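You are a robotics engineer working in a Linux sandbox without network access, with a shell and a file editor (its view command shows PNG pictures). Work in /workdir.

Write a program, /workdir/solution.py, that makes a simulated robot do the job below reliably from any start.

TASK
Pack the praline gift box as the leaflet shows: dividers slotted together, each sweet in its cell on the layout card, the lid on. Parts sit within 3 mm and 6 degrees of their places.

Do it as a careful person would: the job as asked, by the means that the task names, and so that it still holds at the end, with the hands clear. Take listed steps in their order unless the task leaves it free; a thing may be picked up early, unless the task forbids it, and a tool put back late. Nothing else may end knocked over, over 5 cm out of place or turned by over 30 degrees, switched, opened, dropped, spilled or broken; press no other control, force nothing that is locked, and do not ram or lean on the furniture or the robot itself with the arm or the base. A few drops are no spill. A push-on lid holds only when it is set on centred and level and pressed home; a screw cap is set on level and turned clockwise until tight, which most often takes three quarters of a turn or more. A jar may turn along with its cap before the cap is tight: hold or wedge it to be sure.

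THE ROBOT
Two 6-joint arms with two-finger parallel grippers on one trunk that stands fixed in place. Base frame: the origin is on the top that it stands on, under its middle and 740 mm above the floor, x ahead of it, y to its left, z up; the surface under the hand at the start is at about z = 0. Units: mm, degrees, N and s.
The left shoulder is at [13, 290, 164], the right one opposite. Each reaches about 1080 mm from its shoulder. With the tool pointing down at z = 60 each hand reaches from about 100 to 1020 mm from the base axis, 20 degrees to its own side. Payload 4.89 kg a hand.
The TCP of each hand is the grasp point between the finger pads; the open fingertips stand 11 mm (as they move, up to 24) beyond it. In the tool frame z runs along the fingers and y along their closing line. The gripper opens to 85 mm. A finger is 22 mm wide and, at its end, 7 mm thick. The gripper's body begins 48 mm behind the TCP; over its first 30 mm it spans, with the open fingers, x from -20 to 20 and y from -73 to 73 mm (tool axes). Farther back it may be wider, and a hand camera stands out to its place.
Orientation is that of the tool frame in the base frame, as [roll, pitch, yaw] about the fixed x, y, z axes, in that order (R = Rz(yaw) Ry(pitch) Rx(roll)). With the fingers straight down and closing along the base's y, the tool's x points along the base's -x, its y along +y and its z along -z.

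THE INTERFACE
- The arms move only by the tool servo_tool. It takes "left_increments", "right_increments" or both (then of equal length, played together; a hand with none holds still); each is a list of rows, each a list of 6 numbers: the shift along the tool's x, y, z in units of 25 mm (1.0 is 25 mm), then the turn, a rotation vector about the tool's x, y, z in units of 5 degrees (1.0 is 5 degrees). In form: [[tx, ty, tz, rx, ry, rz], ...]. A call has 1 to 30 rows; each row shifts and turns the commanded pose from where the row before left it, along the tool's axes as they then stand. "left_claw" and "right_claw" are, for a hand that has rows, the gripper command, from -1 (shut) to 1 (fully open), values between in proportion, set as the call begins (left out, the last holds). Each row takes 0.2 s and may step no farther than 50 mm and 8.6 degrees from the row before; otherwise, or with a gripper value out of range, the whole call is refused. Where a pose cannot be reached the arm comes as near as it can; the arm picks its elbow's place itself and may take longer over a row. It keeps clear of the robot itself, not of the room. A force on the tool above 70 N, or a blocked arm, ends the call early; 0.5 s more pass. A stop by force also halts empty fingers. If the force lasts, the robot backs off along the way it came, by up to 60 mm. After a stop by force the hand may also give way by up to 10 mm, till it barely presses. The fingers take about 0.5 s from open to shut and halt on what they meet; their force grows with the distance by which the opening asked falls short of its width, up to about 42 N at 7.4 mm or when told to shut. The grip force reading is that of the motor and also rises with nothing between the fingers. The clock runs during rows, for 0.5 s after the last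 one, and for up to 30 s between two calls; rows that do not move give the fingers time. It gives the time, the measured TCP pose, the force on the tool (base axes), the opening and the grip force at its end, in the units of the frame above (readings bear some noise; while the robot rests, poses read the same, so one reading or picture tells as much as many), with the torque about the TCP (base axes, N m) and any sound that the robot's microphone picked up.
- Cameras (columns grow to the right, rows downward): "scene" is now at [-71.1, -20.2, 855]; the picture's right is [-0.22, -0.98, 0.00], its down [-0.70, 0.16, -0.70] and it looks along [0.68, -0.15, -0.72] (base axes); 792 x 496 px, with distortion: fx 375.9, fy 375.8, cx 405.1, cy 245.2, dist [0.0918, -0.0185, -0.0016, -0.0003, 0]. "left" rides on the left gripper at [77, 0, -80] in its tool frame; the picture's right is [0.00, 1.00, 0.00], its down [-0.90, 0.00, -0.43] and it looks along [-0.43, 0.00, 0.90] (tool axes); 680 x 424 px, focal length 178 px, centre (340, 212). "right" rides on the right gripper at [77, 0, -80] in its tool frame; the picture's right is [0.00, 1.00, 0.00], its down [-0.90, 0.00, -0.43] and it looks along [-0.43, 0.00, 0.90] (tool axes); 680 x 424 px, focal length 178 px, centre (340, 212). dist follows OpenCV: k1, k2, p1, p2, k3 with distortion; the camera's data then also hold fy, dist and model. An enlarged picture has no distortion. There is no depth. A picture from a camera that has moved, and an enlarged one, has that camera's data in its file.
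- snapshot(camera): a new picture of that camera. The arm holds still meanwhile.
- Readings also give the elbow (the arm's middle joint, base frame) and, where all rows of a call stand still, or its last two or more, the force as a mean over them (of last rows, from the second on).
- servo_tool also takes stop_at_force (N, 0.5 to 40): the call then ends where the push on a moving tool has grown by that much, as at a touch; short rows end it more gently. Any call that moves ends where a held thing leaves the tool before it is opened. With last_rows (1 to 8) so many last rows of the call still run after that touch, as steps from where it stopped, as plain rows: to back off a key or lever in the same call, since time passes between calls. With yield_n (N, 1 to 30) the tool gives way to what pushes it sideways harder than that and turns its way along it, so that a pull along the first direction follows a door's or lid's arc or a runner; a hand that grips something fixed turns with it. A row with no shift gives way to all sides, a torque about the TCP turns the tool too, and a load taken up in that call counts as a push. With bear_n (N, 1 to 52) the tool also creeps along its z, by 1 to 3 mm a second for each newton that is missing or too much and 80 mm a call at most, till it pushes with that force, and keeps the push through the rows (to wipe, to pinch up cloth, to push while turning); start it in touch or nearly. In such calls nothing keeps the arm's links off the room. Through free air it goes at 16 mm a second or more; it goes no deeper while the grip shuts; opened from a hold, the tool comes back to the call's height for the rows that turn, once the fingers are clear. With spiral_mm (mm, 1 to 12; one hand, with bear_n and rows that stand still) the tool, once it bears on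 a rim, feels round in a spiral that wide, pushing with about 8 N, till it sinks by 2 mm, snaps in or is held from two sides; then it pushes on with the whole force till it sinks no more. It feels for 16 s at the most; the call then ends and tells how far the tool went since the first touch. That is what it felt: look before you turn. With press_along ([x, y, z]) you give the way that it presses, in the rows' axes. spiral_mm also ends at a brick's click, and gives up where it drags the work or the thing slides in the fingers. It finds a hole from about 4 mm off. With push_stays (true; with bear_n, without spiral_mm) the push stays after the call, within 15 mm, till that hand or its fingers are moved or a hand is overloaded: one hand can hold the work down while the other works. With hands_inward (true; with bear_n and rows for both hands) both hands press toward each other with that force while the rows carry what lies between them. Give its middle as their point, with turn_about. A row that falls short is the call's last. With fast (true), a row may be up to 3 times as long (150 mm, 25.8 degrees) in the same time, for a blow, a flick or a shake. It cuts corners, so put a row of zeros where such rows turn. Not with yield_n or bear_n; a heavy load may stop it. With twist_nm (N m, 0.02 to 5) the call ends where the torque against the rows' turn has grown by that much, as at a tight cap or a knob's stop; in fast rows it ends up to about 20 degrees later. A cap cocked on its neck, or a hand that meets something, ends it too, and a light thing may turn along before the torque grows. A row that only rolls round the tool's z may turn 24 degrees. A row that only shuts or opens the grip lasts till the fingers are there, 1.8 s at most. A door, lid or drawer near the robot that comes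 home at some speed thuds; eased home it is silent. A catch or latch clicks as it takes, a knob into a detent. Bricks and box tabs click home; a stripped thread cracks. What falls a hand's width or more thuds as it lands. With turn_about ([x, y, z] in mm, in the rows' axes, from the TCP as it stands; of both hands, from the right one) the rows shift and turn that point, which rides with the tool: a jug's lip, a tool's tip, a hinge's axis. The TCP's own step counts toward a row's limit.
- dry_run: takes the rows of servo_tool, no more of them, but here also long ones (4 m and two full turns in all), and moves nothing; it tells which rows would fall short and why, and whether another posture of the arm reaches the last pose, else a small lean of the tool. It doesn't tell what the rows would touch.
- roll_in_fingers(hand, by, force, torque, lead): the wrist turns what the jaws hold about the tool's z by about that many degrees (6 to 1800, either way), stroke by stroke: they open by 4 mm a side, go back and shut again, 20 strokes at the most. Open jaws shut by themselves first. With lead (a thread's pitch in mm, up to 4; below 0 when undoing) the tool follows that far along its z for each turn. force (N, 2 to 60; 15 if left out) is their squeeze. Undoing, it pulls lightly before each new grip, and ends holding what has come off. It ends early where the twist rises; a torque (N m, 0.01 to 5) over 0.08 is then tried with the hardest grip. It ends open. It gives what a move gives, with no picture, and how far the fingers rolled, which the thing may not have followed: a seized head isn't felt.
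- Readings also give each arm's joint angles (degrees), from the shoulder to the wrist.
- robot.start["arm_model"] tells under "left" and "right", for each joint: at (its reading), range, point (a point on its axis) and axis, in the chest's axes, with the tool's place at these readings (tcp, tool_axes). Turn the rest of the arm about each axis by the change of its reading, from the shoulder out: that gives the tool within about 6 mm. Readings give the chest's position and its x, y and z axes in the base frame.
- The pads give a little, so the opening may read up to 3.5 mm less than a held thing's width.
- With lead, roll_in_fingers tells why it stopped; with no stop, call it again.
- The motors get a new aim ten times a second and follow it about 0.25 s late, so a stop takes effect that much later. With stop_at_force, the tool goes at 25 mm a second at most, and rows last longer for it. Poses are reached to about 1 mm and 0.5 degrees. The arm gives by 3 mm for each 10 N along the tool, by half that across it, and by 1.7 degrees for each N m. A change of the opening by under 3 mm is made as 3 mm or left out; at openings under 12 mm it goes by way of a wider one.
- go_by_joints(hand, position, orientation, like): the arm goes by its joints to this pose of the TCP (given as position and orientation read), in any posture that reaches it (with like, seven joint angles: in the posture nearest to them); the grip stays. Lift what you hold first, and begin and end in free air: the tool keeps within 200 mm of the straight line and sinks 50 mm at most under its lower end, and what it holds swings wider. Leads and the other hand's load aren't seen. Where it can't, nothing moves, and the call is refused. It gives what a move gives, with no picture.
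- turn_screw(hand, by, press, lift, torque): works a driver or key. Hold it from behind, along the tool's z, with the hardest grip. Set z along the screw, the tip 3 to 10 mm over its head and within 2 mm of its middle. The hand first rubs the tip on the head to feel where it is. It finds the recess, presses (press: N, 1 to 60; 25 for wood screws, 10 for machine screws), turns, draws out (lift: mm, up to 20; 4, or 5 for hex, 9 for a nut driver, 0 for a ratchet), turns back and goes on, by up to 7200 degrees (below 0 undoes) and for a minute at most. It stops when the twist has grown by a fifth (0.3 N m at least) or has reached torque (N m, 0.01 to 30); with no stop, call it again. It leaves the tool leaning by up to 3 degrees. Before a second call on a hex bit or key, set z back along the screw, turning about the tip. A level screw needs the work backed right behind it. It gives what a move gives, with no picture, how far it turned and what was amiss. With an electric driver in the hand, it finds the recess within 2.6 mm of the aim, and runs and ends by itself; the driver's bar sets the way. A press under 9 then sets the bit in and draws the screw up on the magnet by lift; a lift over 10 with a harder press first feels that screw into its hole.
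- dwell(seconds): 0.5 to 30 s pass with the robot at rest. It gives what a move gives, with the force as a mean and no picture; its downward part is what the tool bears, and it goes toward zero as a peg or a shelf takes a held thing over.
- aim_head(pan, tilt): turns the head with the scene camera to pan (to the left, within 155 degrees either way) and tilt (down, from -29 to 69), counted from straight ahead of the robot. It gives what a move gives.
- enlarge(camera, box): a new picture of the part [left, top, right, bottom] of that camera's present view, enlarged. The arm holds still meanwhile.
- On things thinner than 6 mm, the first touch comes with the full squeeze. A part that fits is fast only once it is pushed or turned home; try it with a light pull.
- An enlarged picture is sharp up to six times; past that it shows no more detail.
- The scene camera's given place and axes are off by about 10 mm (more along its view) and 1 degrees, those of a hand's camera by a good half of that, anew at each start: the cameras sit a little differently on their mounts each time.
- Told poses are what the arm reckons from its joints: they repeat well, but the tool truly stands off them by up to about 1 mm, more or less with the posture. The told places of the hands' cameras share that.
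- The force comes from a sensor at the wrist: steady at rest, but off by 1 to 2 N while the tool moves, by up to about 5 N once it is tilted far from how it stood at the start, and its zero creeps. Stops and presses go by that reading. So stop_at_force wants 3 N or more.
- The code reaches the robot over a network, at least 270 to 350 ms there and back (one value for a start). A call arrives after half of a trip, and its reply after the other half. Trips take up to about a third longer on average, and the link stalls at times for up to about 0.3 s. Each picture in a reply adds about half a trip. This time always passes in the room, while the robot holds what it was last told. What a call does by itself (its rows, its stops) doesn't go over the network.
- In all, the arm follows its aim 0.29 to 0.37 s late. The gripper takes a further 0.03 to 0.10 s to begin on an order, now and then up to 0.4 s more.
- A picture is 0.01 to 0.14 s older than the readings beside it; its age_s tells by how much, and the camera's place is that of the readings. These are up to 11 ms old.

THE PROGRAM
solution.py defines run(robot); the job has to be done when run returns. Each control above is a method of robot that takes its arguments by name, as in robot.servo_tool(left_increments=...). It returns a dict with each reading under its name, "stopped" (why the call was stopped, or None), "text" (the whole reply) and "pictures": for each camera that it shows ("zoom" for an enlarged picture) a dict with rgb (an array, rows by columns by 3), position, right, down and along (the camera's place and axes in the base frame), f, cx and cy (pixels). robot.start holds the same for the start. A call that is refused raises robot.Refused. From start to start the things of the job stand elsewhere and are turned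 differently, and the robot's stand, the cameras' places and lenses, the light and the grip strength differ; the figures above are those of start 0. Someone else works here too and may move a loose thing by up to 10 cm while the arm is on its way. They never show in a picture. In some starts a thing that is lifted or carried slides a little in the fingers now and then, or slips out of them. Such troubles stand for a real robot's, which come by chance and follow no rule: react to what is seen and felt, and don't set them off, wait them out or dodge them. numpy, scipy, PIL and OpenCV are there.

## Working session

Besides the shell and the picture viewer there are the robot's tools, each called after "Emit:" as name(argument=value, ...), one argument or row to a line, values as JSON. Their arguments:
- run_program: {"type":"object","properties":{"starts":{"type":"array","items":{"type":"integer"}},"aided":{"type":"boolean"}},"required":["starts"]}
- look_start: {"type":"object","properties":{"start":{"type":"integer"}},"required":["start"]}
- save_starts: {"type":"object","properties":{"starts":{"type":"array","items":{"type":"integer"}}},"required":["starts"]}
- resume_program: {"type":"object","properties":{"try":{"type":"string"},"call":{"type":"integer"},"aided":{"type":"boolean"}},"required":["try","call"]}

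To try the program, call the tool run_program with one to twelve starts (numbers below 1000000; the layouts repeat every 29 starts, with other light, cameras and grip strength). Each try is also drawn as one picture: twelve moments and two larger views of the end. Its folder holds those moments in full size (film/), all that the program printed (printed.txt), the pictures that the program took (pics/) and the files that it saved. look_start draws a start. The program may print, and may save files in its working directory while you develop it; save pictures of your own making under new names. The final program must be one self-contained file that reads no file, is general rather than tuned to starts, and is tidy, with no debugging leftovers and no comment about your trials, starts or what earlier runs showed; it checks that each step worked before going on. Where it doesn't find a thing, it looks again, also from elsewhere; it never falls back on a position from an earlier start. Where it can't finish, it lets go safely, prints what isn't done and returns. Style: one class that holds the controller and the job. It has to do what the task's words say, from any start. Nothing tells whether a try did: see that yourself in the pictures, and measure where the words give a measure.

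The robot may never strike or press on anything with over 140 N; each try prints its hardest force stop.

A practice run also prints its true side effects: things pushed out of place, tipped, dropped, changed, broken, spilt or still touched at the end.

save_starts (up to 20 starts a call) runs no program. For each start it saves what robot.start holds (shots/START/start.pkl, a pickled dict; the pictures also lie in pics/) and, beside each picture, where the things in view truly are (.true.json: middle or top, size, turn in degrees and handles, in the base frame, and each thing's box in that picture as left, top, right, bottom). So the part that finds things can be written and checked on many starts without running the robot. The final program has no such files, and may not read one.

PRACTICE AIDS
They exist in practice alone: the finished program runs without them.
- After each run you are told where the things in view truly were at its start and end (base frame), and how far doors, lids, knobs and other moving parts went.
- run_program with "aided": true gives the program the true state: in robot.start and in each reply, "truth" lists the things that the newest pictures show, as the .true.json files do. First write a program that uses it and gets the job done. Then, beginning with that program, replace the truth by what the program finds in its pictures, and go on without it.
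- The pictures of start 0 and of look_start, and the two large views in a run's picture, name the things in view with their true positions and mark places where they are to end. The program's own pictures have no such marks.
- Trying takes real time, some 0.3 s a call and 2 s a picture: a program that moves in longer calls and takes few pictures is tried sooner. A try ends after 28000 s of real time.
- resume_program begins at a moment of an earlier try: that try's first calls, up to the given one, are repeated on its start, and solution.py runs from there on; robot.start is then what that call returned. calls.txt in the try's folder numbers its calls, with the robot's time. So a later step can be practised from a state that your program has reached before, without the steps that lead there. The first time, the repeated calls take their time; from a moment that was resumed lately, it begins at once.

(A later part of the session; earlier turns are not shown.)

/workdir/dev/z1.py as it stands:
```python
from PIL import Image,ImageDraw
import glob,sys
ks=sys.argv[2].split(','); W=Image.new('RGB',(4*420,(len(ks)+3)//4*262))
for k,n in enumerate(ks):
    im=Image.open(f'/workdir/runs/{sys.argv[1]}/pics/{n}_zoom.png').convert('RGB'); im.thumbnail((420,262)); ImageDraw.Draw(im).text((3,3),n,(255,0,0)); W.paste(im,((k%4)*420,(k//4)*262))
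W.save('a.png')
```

Emit:
run_program(
  starts=[222,224,230,233,234,235,236,237,238,239],
  aided=true,
)

```text
start 222: the program ran to its end; ended at 764 s after 361 calls; force stops 0; side effects: none; picture: runs/073_start222/film.png
truly, at the start (base frame, mm): gift box middle [741.0, 401.0, 11.0], turned 135.0 degrees; long divider middle [879.0, 221.0, 15.0], turned 135.0 degrees; short divider middle [941.0, 283.0, 15.0], turned 135.0 degrees; long divider middle [848.0, 190.0, 15.0], turned 135.0 degrees; short divider middle [910.0, 252.0, 15.0], turned 135.0 degrees; dark praline middle [555.0, 523.0, 16.0], turned 140.0 degrees; white praline middle [606.0, 501.0, 15.0], turned 130.0 degrees; raspberry praline middle [507.0, 538.0, 16.0], turned 137.0 degrees; pistachio praline middle [523.0, 584.0, 15.0], turned 135.0 degrees; foiled praline middle [576.0, 470.0, 16.0], turned 129.0 degrees; blueberry praline middle [582.0, 561.0, 15.0], turned 129.0 degrees; marzipan bar middle [622.0, 584.0, 15.0], turned 139.0 degrees; ribboned lid middle [1043.0, 105.0, 26.0], turned 111.0 degrees; praline leaflet middle [442.0, 361.0, 133.0], turned 132.0 degrees; layout card middle [657.0, 91.0, 89.0], turned 134.0 degrees
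truly, at the end (base frame, mm): gift box middle [741.0, 401.0, 11.0], turned 135.0 degrees; long divider middle [729.0, 388.0, 16.0], turned 135.0 degrees; short divider middle [747.0, 376.0, 16.0], turned -135.0 degrees; long divider middle [758.0, 417.0, 16.0], turned 135.0 degrees; short divider middle [717.0, 406.0, 16.0], turned -135.0 degrees; dark praline middle [743.0, 343.0, 19.0], turned 141.0 degrees; white praline middle [713.0, 372.0, 18.0], turned 135.0 degrees; raspberry praline middle [685.0, 403.0, 19.0], turned 137.0 degrees; pistachio praline middle [773.0, 373.0, 18.0], turned 134.0 degrees; foiled praline middle [743.0, 403.0, 19.0], turned 129.0 degrees; blueberry praline middle [714.0, 433.0, 18.0], turned 132.0 degrees; marzipan bar middle [772.0, 432.0, 18.0], turned 135.0 degrees; ribboned lid middle [741.0, 400.0, 32.0], turned 135.0 degrees; layout card middle [657.0, 91.0, 89.0], turned 134.0 degrees; praline leaflet middle [442.0, 361.0, 133.0], turned 132.0 degrees; stamp body middle [530.0, -601.0, 37.0], turned -45.0 degrees
The box is packed and its lid is on.
VERDICT 12 worst 1.5 mm (white praline), 3 deg (blueberry praline)
calls 361 pics 136 cpu 127 wall 1379 MB 322

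start 224: the program ran to its end; ended at 649 s after 340 calls; force stops 0; side effects: none; picture: runs/073_start224/film.png
truly, at the start (base frame, mm): gift box middle [748.0, -205.0, 11.0], turned 84.0 degrees; long divider middle [728.0, -415.0, 15.0], turned 90.0 degrees; short divider middle [816.0, -415.0, 15.0], turned 90.0 degrees; long divider middle [684.0, -415.0, 15.0], turned 90.0 degrees; short divider middle [772.0, -415.0, 15.0], turned 90.0 degrees; dark praline middle [693.0, 26.0, 16.0], turned 82.0 degrees; white praline middle [737.0, -23.0, 15.0], turned 96.0 degrees; raspberry praline middle [685.0, 87.0, 16.0], turned 90.0 degrees; pistachio praline middle [738.0, 86.0, 15.0], turned 105.0 degrees; foiled praline middle [679.0, -32.0, 16.0], turned 89.0 degrees; blueberry praline middle [738.0, 31.0, 15.0], turned 92.0 degrees; marzipan bar middle [806.0, 34.0, 15.0], turned 79.0 degrees; ribboned lid middle [755.0, -639.0, 26.0], turned 105.0 degrees; layout card middle [566.0, -472.0, 89.0], turned 83.0 degrees; praline leaflet middle [519.0, -71.0, 133.0], turned 89.0 degrees
truly, at the end (base frame, mm): gift box middle [748.0, -204.0, 11.0], turned 84.0 degrees; long divider middle [730.0, -202.0, 16.0], turned 84.0 degrees; short divider middle [732.0, -223.0, 16.0], turned 174.0 degrees; long divider middle [771.0, -207.0, 16.0], turned 84.0 degrees; short divider middle [736.0, -182.0, 16.0], turned 174.0 degrees; dark praline middle [705.0, -242.0, 19.0], turned 81.0 degrees; white praline middle [709.0, -200.0, 18.0], turned 84.0 degrees; raspberry praline middle [714.0, -158.0, 19.0], turned 93.0 degrees; pistachio praline middle [746.0, -246.0, 18.0], turned 106.0 degrees; foiled praline middle [750.0,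 -204.0, 19.0], turned 90.0 degrees; blueberry praline middle [755.0, -162.0, 18.0], turned 81.0 degrees; marzipan bar middle [791.0, -208.0, 18.0], turned 84.0 degrees; ribboned lid middle [748.0, -203.0, 32.0], turned 84.0 degrees; layout card middle [566.0, -472.0, 89.0], turned 83.0 degrees; praline leaflet middle [519.0, -71.0, 133.0], turned 89.0 degrees
The box is packed and its lid is on.
VERDICT 12 worst 1.0 mm (foiled praline), 3 deg (blueberry praline)
calls 340 pics 126 cpu 104 wall 1241 MB 291

start 230: the program ran to its end; ended at 812 s after 413 calls; force stops 0; side effects: none; picture: runs/073_start230/film.png
truly, at the start (base frame, mm): gift box middle [740.0, 373.0, 11.0], turned 132.0 degrees; long divider middle [879.0, 221.0, 15.0], turned 135.0 degrees; short divider middle [941.0, 283.0, 15.0], turned 135.0 degrees; long divider middle [848.0, 190.0, 15.0], turned 135.0 degrees; short divider middle [910.0, 252.0, 15.0], turned 135.0 degrees; dark praline middle [544.0, 507.0, 16.0], turned 138.0 degrees; white praline middle [604.0, 514.0, 15.0], turned 130.0 degrees; raspberry praline middle [504.0, 557.0, 16.0], turned 139.0 degrees; pistachio praline middle [543.0, 589.0, 15.0], turned 106.0 degrees; foiled praline middle [576.0, 467.0, 16.0], turned 140.0 degrees; blueberry praline middle [577.0, 546.0, 15.0], turned 131.0 degrees; marzipan bar middle [619.0, 610.0, 15.0], turned 132.0 degrees; ribboned lid middle [1007.0, 52.0, 26.0], turned 172.0 degrees; praline leaflet middle [469.0, 347.0, 133.0], turned 137.0 degrees; layout card middle [781.0, -34.0, 89.0], turned 125.0 degrees
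truly, at the end (base frame, mm): gift box middle [729.0, 423.0, 11.0], turned 141.0 degrees; long divider middle [718.0, 410.0, 16.0], turned 141.0 degrees; short divider middle [737.0, 400.0, 16.0], turned -129.0 degrees; long divider middle [745.0, 442.0, 16.0], turned 141.0 degrees; short divider middle [705.0, 427.0, 16.0], turned -129.0 degrees; dark praline middle [737.0, 367.0, 19.0], turned 135.0 degrees; white praline middle [704.0, 393.0, 18.0], turned 141.0 degrees; raspberry praline middle [671.0, 420.0, 19.0], turned 140.0 degrees; pistachio praline middle [764.0, 399.0, 18.0], turned 110.0 degrees; foiled praline middle [731.0, 425.0, 19.0], turned 140.0 degrees; blueberry praline middle [699.0, 452.0, 18.0], turned 144.0 degrees; marzipan bar middle [756.0, 457.0, 18.0], turned 140.0 degrees; ribboned lid middle [730.0, 423.0, 32.0], turned 141.0 degrees; praline leaflet middle [469.0, 347.0, 133.0], turned 137.0 degrees; layout card middle [781.0, -34.0, 89.0], turned 125.0 degrees; stamp body middle [530.0, -601.0, 37.0], turned -45.0 degrees
Trying again: the dark praline has moved.
The box is packed and its lid is on.
VERDICT 12 worst 1.5 mm (short divider), 3 deg (blueberry praline)
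calls 413 pics 148 cpu 124 wall 1463 MB 275

start 233: the program ran to its end; ended at 805 s after 406 calls; force stops 0; side effects: none; picture: runs/073_start233/film.png
truly, at the start (base frame, mm): gift box middle [761.0, -202.0, 11.0], turned 85.0 degrees; long divider middle [728.0, -415.0, 15.0], turned 90.0 degrees; short divider middle [816.0, -415.0, 15.0], turned 90.0 degrees; long divider middle [684.0, -415.0, 15.0], turned 90.0 degrees; short divider middle [772.0, -415.0, 15.0], turned 90.0 degrees; dark praline middle [686.0, 36.0, 16.0], turned 90.0 degrees; white praline middle [748.0, -18.0, 15.0], turned 90.0 degrees; raspberry praline middle [682.0, 98.0, 16.0], turned 89.0 degrees; pistachio praline middle [733.0, 92.0, 15.0], turned 105.0 degrees; foiled praline middle [681.0, -33.0, 16.0], turned 72.0 degrees; blueberry praline middle [735.0, 37.0, 15.0], turned 93.0 degrees; marzipan bar middle [796.0, 15.0, 15.0], turned 98.0 degrees; ribboned lid middle [790.0, -634.0, 26.0], turned 85.0 degrees; praline leaflet middle [530.0, -67.0, 133.0], turned 91.0 degrees; layout card middle [482.0, -425.0, 89.0], turned 70.0 degrees
truly, at the end (base frame, mm): gift box middle [761.0, -202.0, 11.0], turned 85.0 degrees; long divider middle [743.0, -200.0, 16.0], turned 85.0 degrees; short divider middle [746.0, -221.0, 16.0], turned 174.0 degrees; long divider middle [785.0, -204.0, 16.0], turned 85.0 degrees; short divider middle [750.0, -180.0, 16.0], turned 175.0 degrees; dark praline middle [720.0, -240.0, 19.0], turned 93.0 degrees; white praline middle [723.0, -198.0, 18.0], turned 85.0 degrees; raspberry praline middle [726.0, -156.0, 19.0], turned 86.0 degrees; pistachio praline middle [759.0, -244.0, 18.0], turned 106.0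 degrees; foiled praline middle [764.0, -202.0, 19.0], turned 70.0 degrees; blueberry praline middle [767.0, -160.0, 18.0], turned 81.0 degrees; marzipan bar middle [805.0, -206.0, 18.0], turned 85.0 degrees; ribboned lid middle [761.0, -202.0, 32.0], turned 85.0 degrees; praline leaflet middle [530.0, -67.0, 133.0], turned 91.0 degrees; layout card middle [482.0, -425.0, 89.0], turned 70.0 degrees
Trying again: stopped in row 4 (right hand): the held thing left the tool; the commanded pose is now the measured one.
Trying again: stopped in row 8 (right hand): the held thing left the tool; the commanded pose is now the measured one.
The box is packed and its lid is on.
VERDICT 12 worst 1.6 mm (dark praline), 4 deg (blueberry praline)
calls 406 pics 156 cpu 150 wall 1455 MB 312

start 234: the program ran to its end; ended at 692 s after 356 calls; force stops 0; side effects: none; picture: runs/073_start234/film.png
truly, at the start (base frame, mm): gift box middle [765.0, -201.0, 11.0], turned 91.0 degrees; long divider middle [728.0, -415.0, 15.0], turned 90.0 degrees; short divider middle [816.0, -415.0, 15.0], turned 90.0 degrees; long divider middle [684.0, -415.0, 15.0], turned 90.0 degrees; short divider middle [772.0, -415.0, 15.0], turned 90.0 degrees; dark praline middle [690.0, 24.0, 16.0], turned 88.0 degrees; white praline middle [734.0, -18.0, 15.0], turned 97.0 degrees; raspberry praline middle [761.0, 76.0, 16.0], turned 97.0 degrees; pistachio praline middle [809.0, 103.0, 15.0], turned 90.0 degrees; foiled praline middle [692.0, -29.0, 16.0], turned 90.0 degrees; blueberry praline middle [759.0, 27.0, 15.0], turned 84.0 degrees; marzipan bar middle [809.0, 23.0, 15.0], turned 93.0 degrees; ribboned lid middle [743.0, -599.0, 26.0], turned 81.0 degrees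; praline leaflet middle [490.0, -60.0, 133.0], turned 93.0 degrees; layout card middle [559.0, -468.0, 89.0], turned 103.0 degrees
truly, at the end (base frame, mm): gift box middle [766.0, -200.0, 11.0], turned 91.0 degrees; long divider middle [748.0, -201.0, 16.0], turned 91.0 degrees; short divider middle [753.0, -222.0, 16.0], turned -179.0 degrees; long divider middle [790.0, -200.0, 16.0], turned 91.0 degrees; short divider middle [752.0, -180.0, 16.0], turned -179.0 degrees; dark praline middle [727.0, -243.0, 19.0], turned 87.0 degrees; white praline middle [728.0, -201.0, 18.0], turned 91.0 degrees; raspberry praline middle [727.0, -160.0, 19.0], turned 94.0 degrees; pistachio praline middle [770.0, -243.0, 18.0], turned 88.0 degrees; foiled praline middle [769.0, -200.0, 19.0], turned 93.0 degrees; blueberry praline middle [767.0, -158.0, 18.0], turned 88.0 degrees; marzipan bar middle [811.0, -200.0, 18.0], turned 91.0 degrees; ribboned lid middle [766.0, -200.0, 32.0], turned 91.0 degrees; layout card middle [559.0, -468.0, 89.0], turned 103.0 degrees; praline leaflet middle [490.0, -60.0, 133.0], turned 93.0 degrees
The box is packed and its lid is on.
VERDICT 12 worst 1.6 mm (marzipan bar), 3 deg (blueberry praline)
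calls 356 pics 130 cpu 106 wall 1306 MB 277

start 235: the program ran to its end; ended at 769 s after 397 calls; force stops 0; side effects: none; picture: runs/073_start235/film.png
truly, at the start (base frame, mm): gift box middle [363.0, 52.0, 11.0], turned -88.0 degrees; long divider middle [372.0, 265.0, 15.0], turned -90.0 degrees; short divider middle [284.0, 265.0, 15.0], turned -90.0 degrees; long divider middle [416.0, 265.0, 15.0], turned -90.0 degrees; short divider middle [328.0, 265.0, 15.0], turned -90.0 degrees; dark praline middle [415.0, -176.0, 16.0], turned -90.0 degrees; white praline middle [363.0, -139.0, 15.0], turned -88.0 degrees; raspberry praline middle [413.0, -230.0, 16.0], turned -99.0 degrees; pistachio praline middle [360.0, -242.0, 15.0], turned -65.0 degrees; foiled praline middle [410.0, -110.0, 16.0], turned -89.0 degrees; blueberry praline middle [365.0, -186.0, 15.0], turned -100.0 degrees; marzipan bar middle [300.0, -167.0, 15.0], turned -93.0 degrees; ribboned lid middle [299.0, 455.0, 26.0], turned -115.0 degrees; praline leaflet middle [605.0, -25.0, 133.0], turned -95.0 degrees; layout card middle [520.0, 438.0, 89.0], turned -98.0 degrees
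truly, at the end (base frame, mm): gift box middle [364.0, 52.0, 11.0], turned -88.0 degrees; long divider middle [382.0, 53.0, 16.0], turned -88.0 degrees; short divider middle [376.0, 74.0, 16.0], turned 2.0 degrees; long divider middle [340.0, 52.0, 16.0], turned -88.0 degrees; short divider middle [378.0, 32.0, 16.0], turned 2.0 degrees; dark praline middle [401.0, 95.0, 19.0], turned -92.0 degrees; white praline middle [403.0, 53.0, 18.0], turned -88.0 degrees; raspberry praline middle [404.0, 11.0, 19.0], turned -98.0 degrees; pistachio praline middle [360.0, 93.0, 18.0], turned -68.0 degrees; foiled praline middle [360.0, 52.0, 19.0], turned -91.0 degrees; blueberry praline middle [362.0, 10.0, 18.0], turned -85.0 degrees; marzipan bar middle [320.0, 50.0, 18.0], turned -88.0 degrees; ribboned lid middle [364.0, 53.0, 32.0], turned -88.0 degrees; praline leaflet middle [605.0, -25.0, 133.0], turned -95.0 degrees; layout card middle [520.0, 438.0, 89.0], turned -98.0 degrees
Trying again: the dark praline has moved.
Trying again: the fingers missed the foiled praline.
The box is packed and its lid is on.
VERDICT 12 worst 1.0 mm (foiled praline), 3 deg (blueberry praline)
calls 397 pics 145 cpu 122 wall 1368 MB 280

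start 236: the program ran to its end; ended at 657 s after 348 calls; force stops 0; side effects: none; picture: runs/073_start236/film.png
truly, at the start (base frame, mm): gift box middle [748.0, -204.0, 11.0], turned 100.0 degrees; long divider middle [728.0, -415.0, 15.0], turned 90.0 degrees; short divider middle [816.0, -415.0, 15.0], turned 90.0 degrees; long divider middle [684.0, -415.0, 15.0], turned 90.0 degrees; short divider middle [772.0, -415.0, 15.0], turned 90.0 degrees; dark praline middle [692.0, 21.0, 16.0], turned 74.0 degrees; white praline middle [728.0, -25.0, 15.0], turned 96.0 degrees; raspberry praline middle [685.0, 87.0, 16.0], turned 90.0 degrees; pistachio praline middle [733.0, 89.0, 15.0], turned 100.0 degrees; foiled praline middle [682.0, -24.0, 16.0], turned 91.0 degrees; blueberry praline middle [741.0, 40.0, 15.0], turned 89.0 degrees; marzipan bar middle [816.0, 18.0, 15.0], turned 83.0 degrees; ribboned lid middle [758.0, -618.0, 26.0], turned 71.0 degrees; layout card middle [471.0, -503.0, 89.0], turned 80.0 degrees; praline leaflet middle [514.0, -52.0, 133.0], turned 89.0 degrees
truly, at the end (base frame, mm): gift box middle [748.0, -205.0, 11.0], turned 100.0 degrees; long divider middle [731.0, -208.0, 16.0], turned 100.0 degrees; short divider middle [739.0, -228.0, 16.0], turned -170.0 degrees; long divider middle [772.0, -201.0, 16.0], turned 100.0 degrees; short divider middle [732.0, -187.0, 16.0], turned -170.0 degrees; dark praline middle [717.0, -254.0, 19.0], turned 75.0 degrees; white praline middle [711.0, -212.0, 18.0], turned 100.0 degrees; raspberry praline middle [702.0, -170.0, 19.0], turned 93.0 degrees; pistachio praline middle [759.0, -246.0, 18.0], turned 103.0 degrees; foiled praline middle [751.0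, -206.0, 19.0], turned 93.0 degrees; blueberry praline middle [743.0, -164.0, 18.0], turned 98.0 degrees; marzipan bar middle [792.0, -198.0, 18.0], turned 100.0 degrees; ribboned lid middle [748.0, -206.0, 32.0], turned 100.0 degrees; praline leaflet middle [514.0, -52.0, 133.0], turned 89.0 degrees; layout card middle [471.0, -503.0, 89.0], turned 80.0 degrees
The box is packed and its lid is on.
VERDICT 12 worst 1.5 mm (foiled praline), 2 deg (blueberry praline)
calls 348 pics 127 cpu 104 wall 1240 MB 275

start 237: the program ran to its end; ended at 595 s after 320 calls; force stops 0; side effects: none; picture: runs/073_start237/film.png
truly, at the start (base frame, mm): gift box middle [357.0, 86.0, 11.0], turned -84.0 degrees; long divider middle [372.0, 315.0, 15.0], turned -90.0 degrees; short divider middle [284.0, 315.0, 15.0], turned -90.0 degrees; long divider middle [416.0, 315.0, 15.0], turned -90.0 degrees; short divider middle [328.0, 315.0, 15.0], turned -90.0 degrees; dark praline middle [418.0, -130.0, 16.0], turned -99.0 degrees; white praline middle [354.0, -82.0, 15.0], turned -76.0 degrees; raspberry praline middle [417.0, -191.0, 16.0], turned -94.0 degrees; pistachio praline middle [325.0, -188.0, 15.0], turned -87.0 degrees; foiled praline middle [419.0, -81.0, 16.0], turned -98.0 degrees; blueberry praline middle [322.0, -128.0, 15.0], turned -92.0 degrees; marzipan bar middle [277.0, -149.0, 15.0], turned -90.0 degrees; ribboned lid middle [282.0, 506.0, 26.0], turned -76.0 degrees; praline leaflet middle [615.0, 17.0, 133.0], turned -90.0 degrees; layout card middle [605.0, 427.0, 89.0], turned -106.0 degrees
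truly, at the end (base frame, mm): gift box middle [358.0, 86.0, 11.0], turned -84.0 degrees; long divider middle [376.0, 88.0, 16.0], turned -84.0 degrees; short divider middle [374.0, 67.0, 16.0], turned 6.0 degrees; long divider middle [334.0, 84.0, 16.0], turned -84.0 degrees; short divider middle [369.0, 109.0, 16.0], turned 6.0 degrees; dark praline middle [392.0, 132.0, 19.0], turned -99.0 degrees; white praline middle [398.0, 90.0, 18.0], turned -84.0 degrees; raspberry praline middle [401.0, 49.0, 19.0], turned -93.0 degrees; pistachio praline middle [349.0, 128.0, 18.0], turned -90.0 degrees; foiled praline middle [355.0, 85.0, 19.0], turned -95.0 degrees; blueberry praline middle [360.0, 45.0, 18.0], turned -82.0 degrees; marzipan bar middle [314.0, 80.0, 18.0], turned -84.0 degrees; ribboned lid middle [358.0, 87.0, 32.0], turned -84.0 degrees; praline leaflet middle [615.0, 17.0, 133.0], turned -90.0 degrees; layout card middle [605.0, 427.0, 89.0], turned -106.0 degrees
The box is packed and its lid is on.
VERDICT 12 worst 1.7 mm (pistachio praline), 2 deg (blueberry praline)
calls 320 pics 121 cpu 95 wall 1153 MB 276

start 238: the program ran to its end; ended at 717 s after 368 calls; force stops 0; side effects: none; picture: runs/073_start238/film.png
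truly, at the start (base frame, mm): gift box middle [732.0, 390.0, 11.0], turned 135.0 degrees; long divider middle [879.0, 221.0, 15.0], turned 135.0 degrees; short divider middle [941.0, 283.0, 15.0], turned 135.0 degrees; long divider middle [848.0, 190.0, 15.0], turned 135.0 degrees; short divider middle [910.0, 252.0, 15.0], turned 135.0 degrees; dark praline middle [534.0, 505.0, 16.0], turned 135.0 degrees; white praline middle [605.0, 509.0, 15.0], turned 134.0 degrees; raspberry praline middle [492.0, 547.0, 16.0], turned 141.0 degrees; pistachio praline middle [535.0, 569.0, 15.0], turned 138.0 degrees; foiled praline middle [575.0, 463.0, 16.0], turned 138.0 degrees; blueberry praline middle [580.0, 551.0, 15.0], turned 135.0 degrees; marzipan bar middle [614.0, 578.0, 15.0], turned 132.0 degrees; ribboned lid middle [1010.0, 85.0, 26.0], turned 162.0 degrees; praline leaflet middle [476.0, 327.0, 133.0], turned 129.0 degrees; layout card middle [782.0, 27.0, 89.0], turned 140.0 degrees
truly, at the end (base frame, mm): gift box middle [732.0, 389.0, 11.0], turned 134.0 degrees; long divider middle [720.0, 377.0, 16.0], turned 134.0 degrees; short divider middle [737.0, 365.0, 16.0], turned -136.0 degrees; long divider middle [750.0, 406.0, 16.0], turned 134.0 degrees; short divider middle [708.0, 395.0, 16.0], turned -136.0 degrees; dark praline middle [733.0, 332.0, 19.0], turned 134.0 degrees; white praline middle [704.0, 362.0, 18.0], turned 134.0 degrees; raspberry praline middle [675.0, 392.0, 19.0], turned 142.0 degrees; pistachio praline middle [763.0, 362.0, 18.0], turned 138.0 degrees; foiled praline middle [734.0, 391.0, 19.0], turned 138.0 degrees; blueberry praline middle [704.0, 421.0, 18.0], turned 136.0 degrees; marzipan bar middle [763.0,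 420.0, 18.0], turned 134.0 degrees; ribboned lid middle [732.0, 389.0, 32.0], turned 134.0 degrees; praline leaflet middle [476.0, 327.0, 133.0], turned 129.0 degrees; layout card middle [782.0, 27.0, 89.0], turned 140.0 degrees; stamp body middle [530.0, -601.0, 37.0], turned -45.0 degrees
The box is packed and its lid is on.
VERDICT 12 worst 1.2 mm (pistachio praline), 2 deg (blueberry praline)
calls 368 pics 130 cpu 98 wall 1335 MB 275

start 239: the program ran to its end; ended at 675 s after 336 calls; force stops 0; side effects: none; picture: runs/073_start239/film.png
truly, at the start (base frame, mm): gift box middle [752.0, -207.0, 11.0], turned 90.0 degrees; long divider middle [728.0, -415.0, 15.0], turned 90.0 degrees; short divider middle [816.0, -415.0, 15.0], turned 90.0 degrees; long divider middle [684.0, -415.0, 15.0], turned 90.0 degrees; short divider middle [772.0, -415.0, 15.0], turned 90.0 degrees; dark praline middle [701.0, 28.0, 16.0], turned 80.0 degrees; white praline middle [754.0, -17.0, 15.0], turned 93.0 degrees; raspberry praline middle [690.0, 92.0, 16.0], turned 87.0 degrees; pistachio praline middle [741.0, 89.0, 15.0], turned 98.0 degrees; foiled praline middle [683.0, -36.0, 16.0], turned 95.0 degrees; blueberry praline middle [750.0, 40.0, 15.0], turned 70.0 degrees; marzipan bar middle [802.0, 17.0, 15.0], turned 86.0 degrees; ribboned lid middle [690.0, -640.0, 26.0], turned 58.0 degrees; layout card middle [480.0, -439.0, 89.0], turned 94.0 degrees; praline leaflet middle [510.0, -65.0, 133.0], turned 81.0 degrees
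truly, at the end (base frame, mm): gift box middle [752.0, -207.0, 11.0], turned 90.0 degrees; long divider middle [734.0, -207.0, 16.0], turned 90.0 degrees; short divider middle [739.0, -228.0, 16.0], turned -180.0 degrees; long divider middle [776.0, -207.0, 16.0], turned 90.0 degrees; short divider middle [739.0, -186.0, 16.0], turned 180.0 degrees; dark praline middle [713.0, -249.0, 19.0], turned 77.0 degrees; white praline middle [713.0, -207.0, 18.0], turned 90.0 degrees; raspberry praline middle [713.0, -164.0, 19.0], turned 88.0 degrees; pistachio praline middle [754.0, -249.0, 18.0], turned 98.0 degrees; foiled praline middle [755.0, -207.0, 19.0], turned 93.0 degrees; blueberry praline middle [755.0, -164.0, 18.0], turned 88.0 degrees; marzipan bar middle [796.0, -206.0, 18.0], turned 90.0 degrees; ribboned lid middle [752.0, -207.0, 32.0], turned 90.0 degrees; praline leaflet middle [510.0, -65.0, 133.0], turned 81.0 degrees
The box is packed and its lid is on.
VERDICT 12 worst 1.1 mm (marzipan bar), 2 deg (blueberry praline)
calls 336 pics 128 cpu 105 wall 1251 MB 275
```

```bash
cd /workdir
cat dev/mkres.py; python3 dev/sum.py 073_start233 | cut -c1-400 | grep -v lid:;  python3 dev/sum.py 073_start235 | cut -c1-500 | grep -v lid:; sed -n 104,120p runs/072_start224/calls.txt | tr '\n' ';'; echo; sed -n 190,203p runs/072_start230/calls.txt | tr '\n' ';'
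```

```text
"""mkres.py RUN PIC  -> dev/res.py (append to a dev build), prints the call to resume at"""
import sys
from off import *
run,k=sys.argv[1],int(sys.argv[2]); p,v,L=restore(run,k)
pool=[p.mat,p.box,p.rack,p.leaflet,p.card,*p.to_pack,p.board]
order=[p.dividers[0].name]
cur=L[k-1]['cur']; seq=[*p.dividers,*[[q for q in p.pralines if q.name==n][0] for n in LAYOUT],p.bar,p.lid]
packed=[pool.index(t) for t in seq[:-1] if p.boxed(t) and t is not p.held and norm(offset(p.goal(t),t.pose)[:3])<3]
held=None
if L[k-1]['held'] is not None:
    held=[t for t in seq if t.name==cur and pool.index(t) not in packed][0]; held=pool.index(held)
S=dict(hand=p.hand,mount=p.mount.tolist(),table=float(p.table),poses=[t.pose.tolist() for t in pool],packed=packed,held=held,in_hand=None if held is None else L[k-1]['held'].tolist())
open('/workdir/dev/res.py','w').write('\nS='+repr(S)+'''
class Dev(Dev):
    def survey(s):
        pool=[s.mat,s.box,s.rack,s.leaflet,s.card,*s.to_pack,s.board]
        for t,P in zip(pool,S['poses']): t.pose=np.array(P)
        s.mount,s.table=np.array(S['mount']),S['table']; s.packed=[pool[i] for i in S['packed']]; s.skip=list(s.packed)
        s.pralines=[[q for q in s.pralines if q.name==n][0] for n in LAYOUT]
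        for t,c in zip(s.pralines,CELLS): t.place=flat(*c,FLOOR)
        s.to_pack=[*s.dividers,*s.pralines,s.bar,s.lid]
        s.state=s.robot.dwell(seconds=0.5); s.hand=S['hand']; s.robot.start=dict(s.state,pictures=s.robot.r.snapshot(camera=s.hand)['pictures'])
        idle='left' if s.hand=='right' else 'right'; s.use(idle); s.idle_arm=upper_arm(idle,s.pose()); s.use(S['hand'])
        s.look(s.points([s.box]))
        if S['held'] is not None:
            t=s.held=pool[S['held']]; t.in_hand=np.array(S['in_hand']); t.home=t.pose; s.cur=t.name
            try: s.place(t)
            except Trouble as e: print(e); s.let_go()
''')
print('resume call',L[k-1]['n'],'packed',len(packed),'held',held)
073_start233   raspb: 8.3N STOP@219#94(left) found [291. 106. 14.] slant 0 (true 0 off 1.6)@237#102 9.5N ok[0.7 -0.2 1. -0.] 
  foile: 8.7N STOP@282#115(left) found [104. 61. 13.] slant 0 (true 0 off 1.7)@300#123 8.0N ok[0.7 0.2 -0.4 -0.] 
073_start235   short: jam@152(25.8>15.1) jam@153(10.7>0.0) ok[0.3 0.7 0.9 0.] 
  dark: LETGO@169#71(the dark has moved) found [199. 45. 13.] slant 0 (true 0 off 0.9)@189#79 6.3N ok[-0.3 -0. -0.5 0.] 
  foile: 5.0N NOT#110[-0.2 1.1 5.8 -0.] rescue lean 0 open 39 w 27.0 bite 0.30 worth 17@291#110 LETGO@296#111(the fingers missed the foiled) found [-1. -4. 17.] slant 0 (true 0 off 1.1)@314#119 ok[0.6 -0. -1.3 -0.] 
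104 254.5 s enlarge;105 260.4 s servo_tool;106 260.7 s enlarge;107 267.0 s servo_tool;108 267.4 s enlarge;109 272.9 s servo_tool;110 273.2 s enlarge;111 280.2 s servo_tool;112 280.5 s enlarge;113 287.0 s servo_tool;114 287.4 s enlarge;115 294.4 s servo_tool;116 294.7 s enlarge;117 297.0 s servo_tool;118 297.3 s enlarge;119 301.0 s servo_tool;120 301.4 s enlarge;
190 402.6 s enlarge;191 409.8 s servo_tool;192 411.6 s servo_tool;193 411.9 s enlarge;194 415.1 s servo_tool;195 415.5 s enlarge;196 427.1 s servo_tool;197 427.5 s enlarge;198 428.9 s servo_tool;199 432.3 s servo_tool;200 434.5 s servo_tool;201 436.2 s servo_tool;202 440.4 s servo_tool;203 440.7 s enlarge;
```

```bash
cd /workdir; sed -n 86,104p runs/072_start224/calls.txt | tr '\n' ';'; echo; ls runs/072_start224/pics | grep png | tail -22 | cut -c1-3 | tr '\n' ' '; echo; sed -n 170,190p runs/072_start230/calls.txt | tr '\n' ';'; cd dev; python3 z1.py 072_start224 $(ls ../runs/072_start224/pics | grep png | tail -16 | cut -c1-3 | paste -sd,)
```

```text
86 208.7 s enlarge;87 216.0 s servo_tool;88 216.3 s enlarge;89 220.9 s servo_tool;90 221.2 s enlarge;91 227.3 s servo_tool;92 227.7 s enlarge;93 231.3 s servo_tool;94 231.7 s enlarge;95 236.0 s servo_tool;96 236.3 s enlarge;97 242.2 s servo_tool;98 242.5 s enlarge;99 245.1 s servo_tool;100 245.4 s enlarge;101 250.7 s servo_tool;102 251.1 s enlarge;103 254.2 s servo_tool;104 254.5 s enlarge;
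111 113 116 118 121 123 125 127 130 132 134 137 139 141 144 146 148 150 153 155 157 160 
170 364.1 s enlarge;171 365.5 s servo_tool;172 367.1 s servo_tool;173 369.3 s servo_tool;174 371.1 s servo_tool;175 372.7 s servo_tool;176 375.6 s servo_tool;177 377.4 s servo_tool;178 379.0 s servo_tool;179 381.4 s servo_tool;180 381.7 s enlarge;181 384.9 s servo_tool;182 385.3 s enlarge;183 389.9 s servo_tool;184 390.3 s enlarge;185 392.5 s servo_tool;186 392.9 s enlarge;187 398.7 s servo_tool;188 399.0 s enlarge;189 402.2 s servo_tool;190 402.6 s enlarge;
```

View /workdir/dev/a.png

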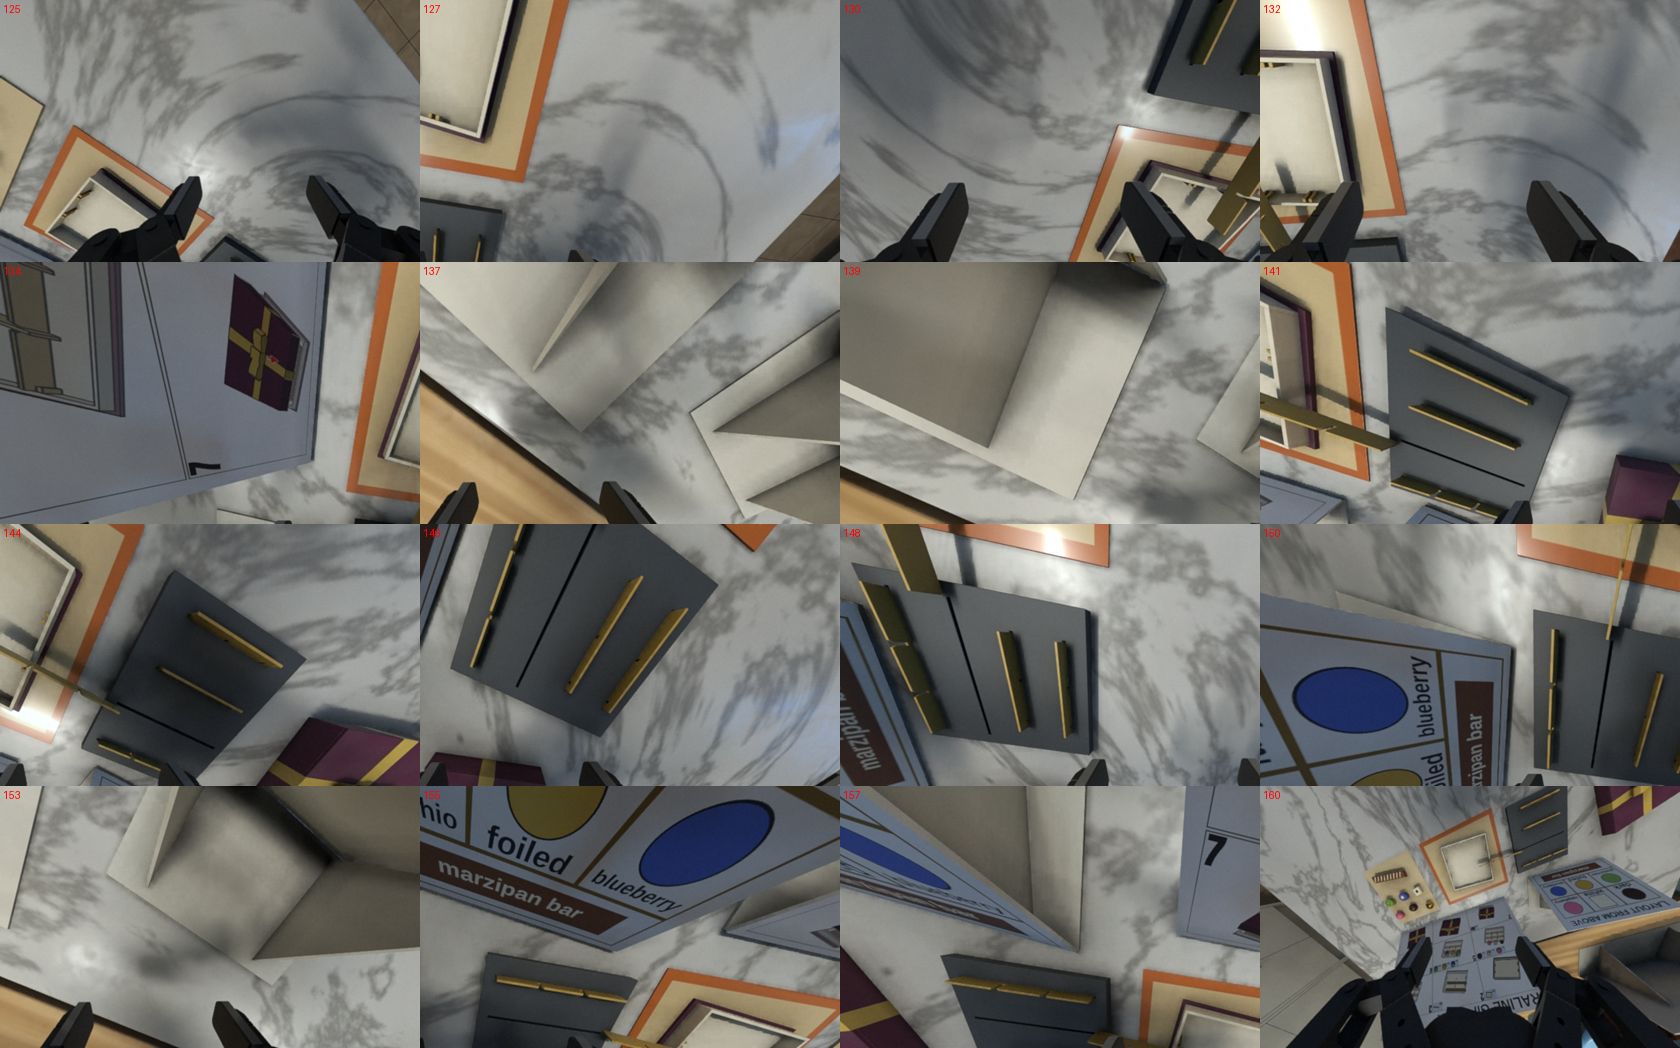

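```bash
cd /workdir/dev; ls ../runs/072_start224/pics | grep png | tail -40 | head -20 | cut -c1-3 | tr '\n' ' '; sed -n 60,86p ../runs/072_start224/calls.txt | awk '{printf "%s:%s%s ",$1,$2,substr($4,1,1)}'; python3 z1.py 072_start224 $(ls ../runs/072_start224/pics | grep png | tail -32 | head -12 | cut -c1-3 | paste -sd,)
```

```text
065 066 068 071 075 077 078 079 081 082 084 087 089 099 102 104 106 109 111 113 60:164.6s 61:164.9e 62:166.9e 63:169.7e 64:171.7e 65:173.7e 66:177.4s 67:177.8e 68:179.8s 69:180.2e 70:182.9s 71:183.2e 72:184.6s 73:186.8s 74:188.5s 75:190.0s 76:192.6s 77:194.4s 78:195.9s 79:198.1s 80:198.4e 81:201.5s 82:201.9e 83:204.9s 84:205.2e 85:208.3s 86:208.7e 
```

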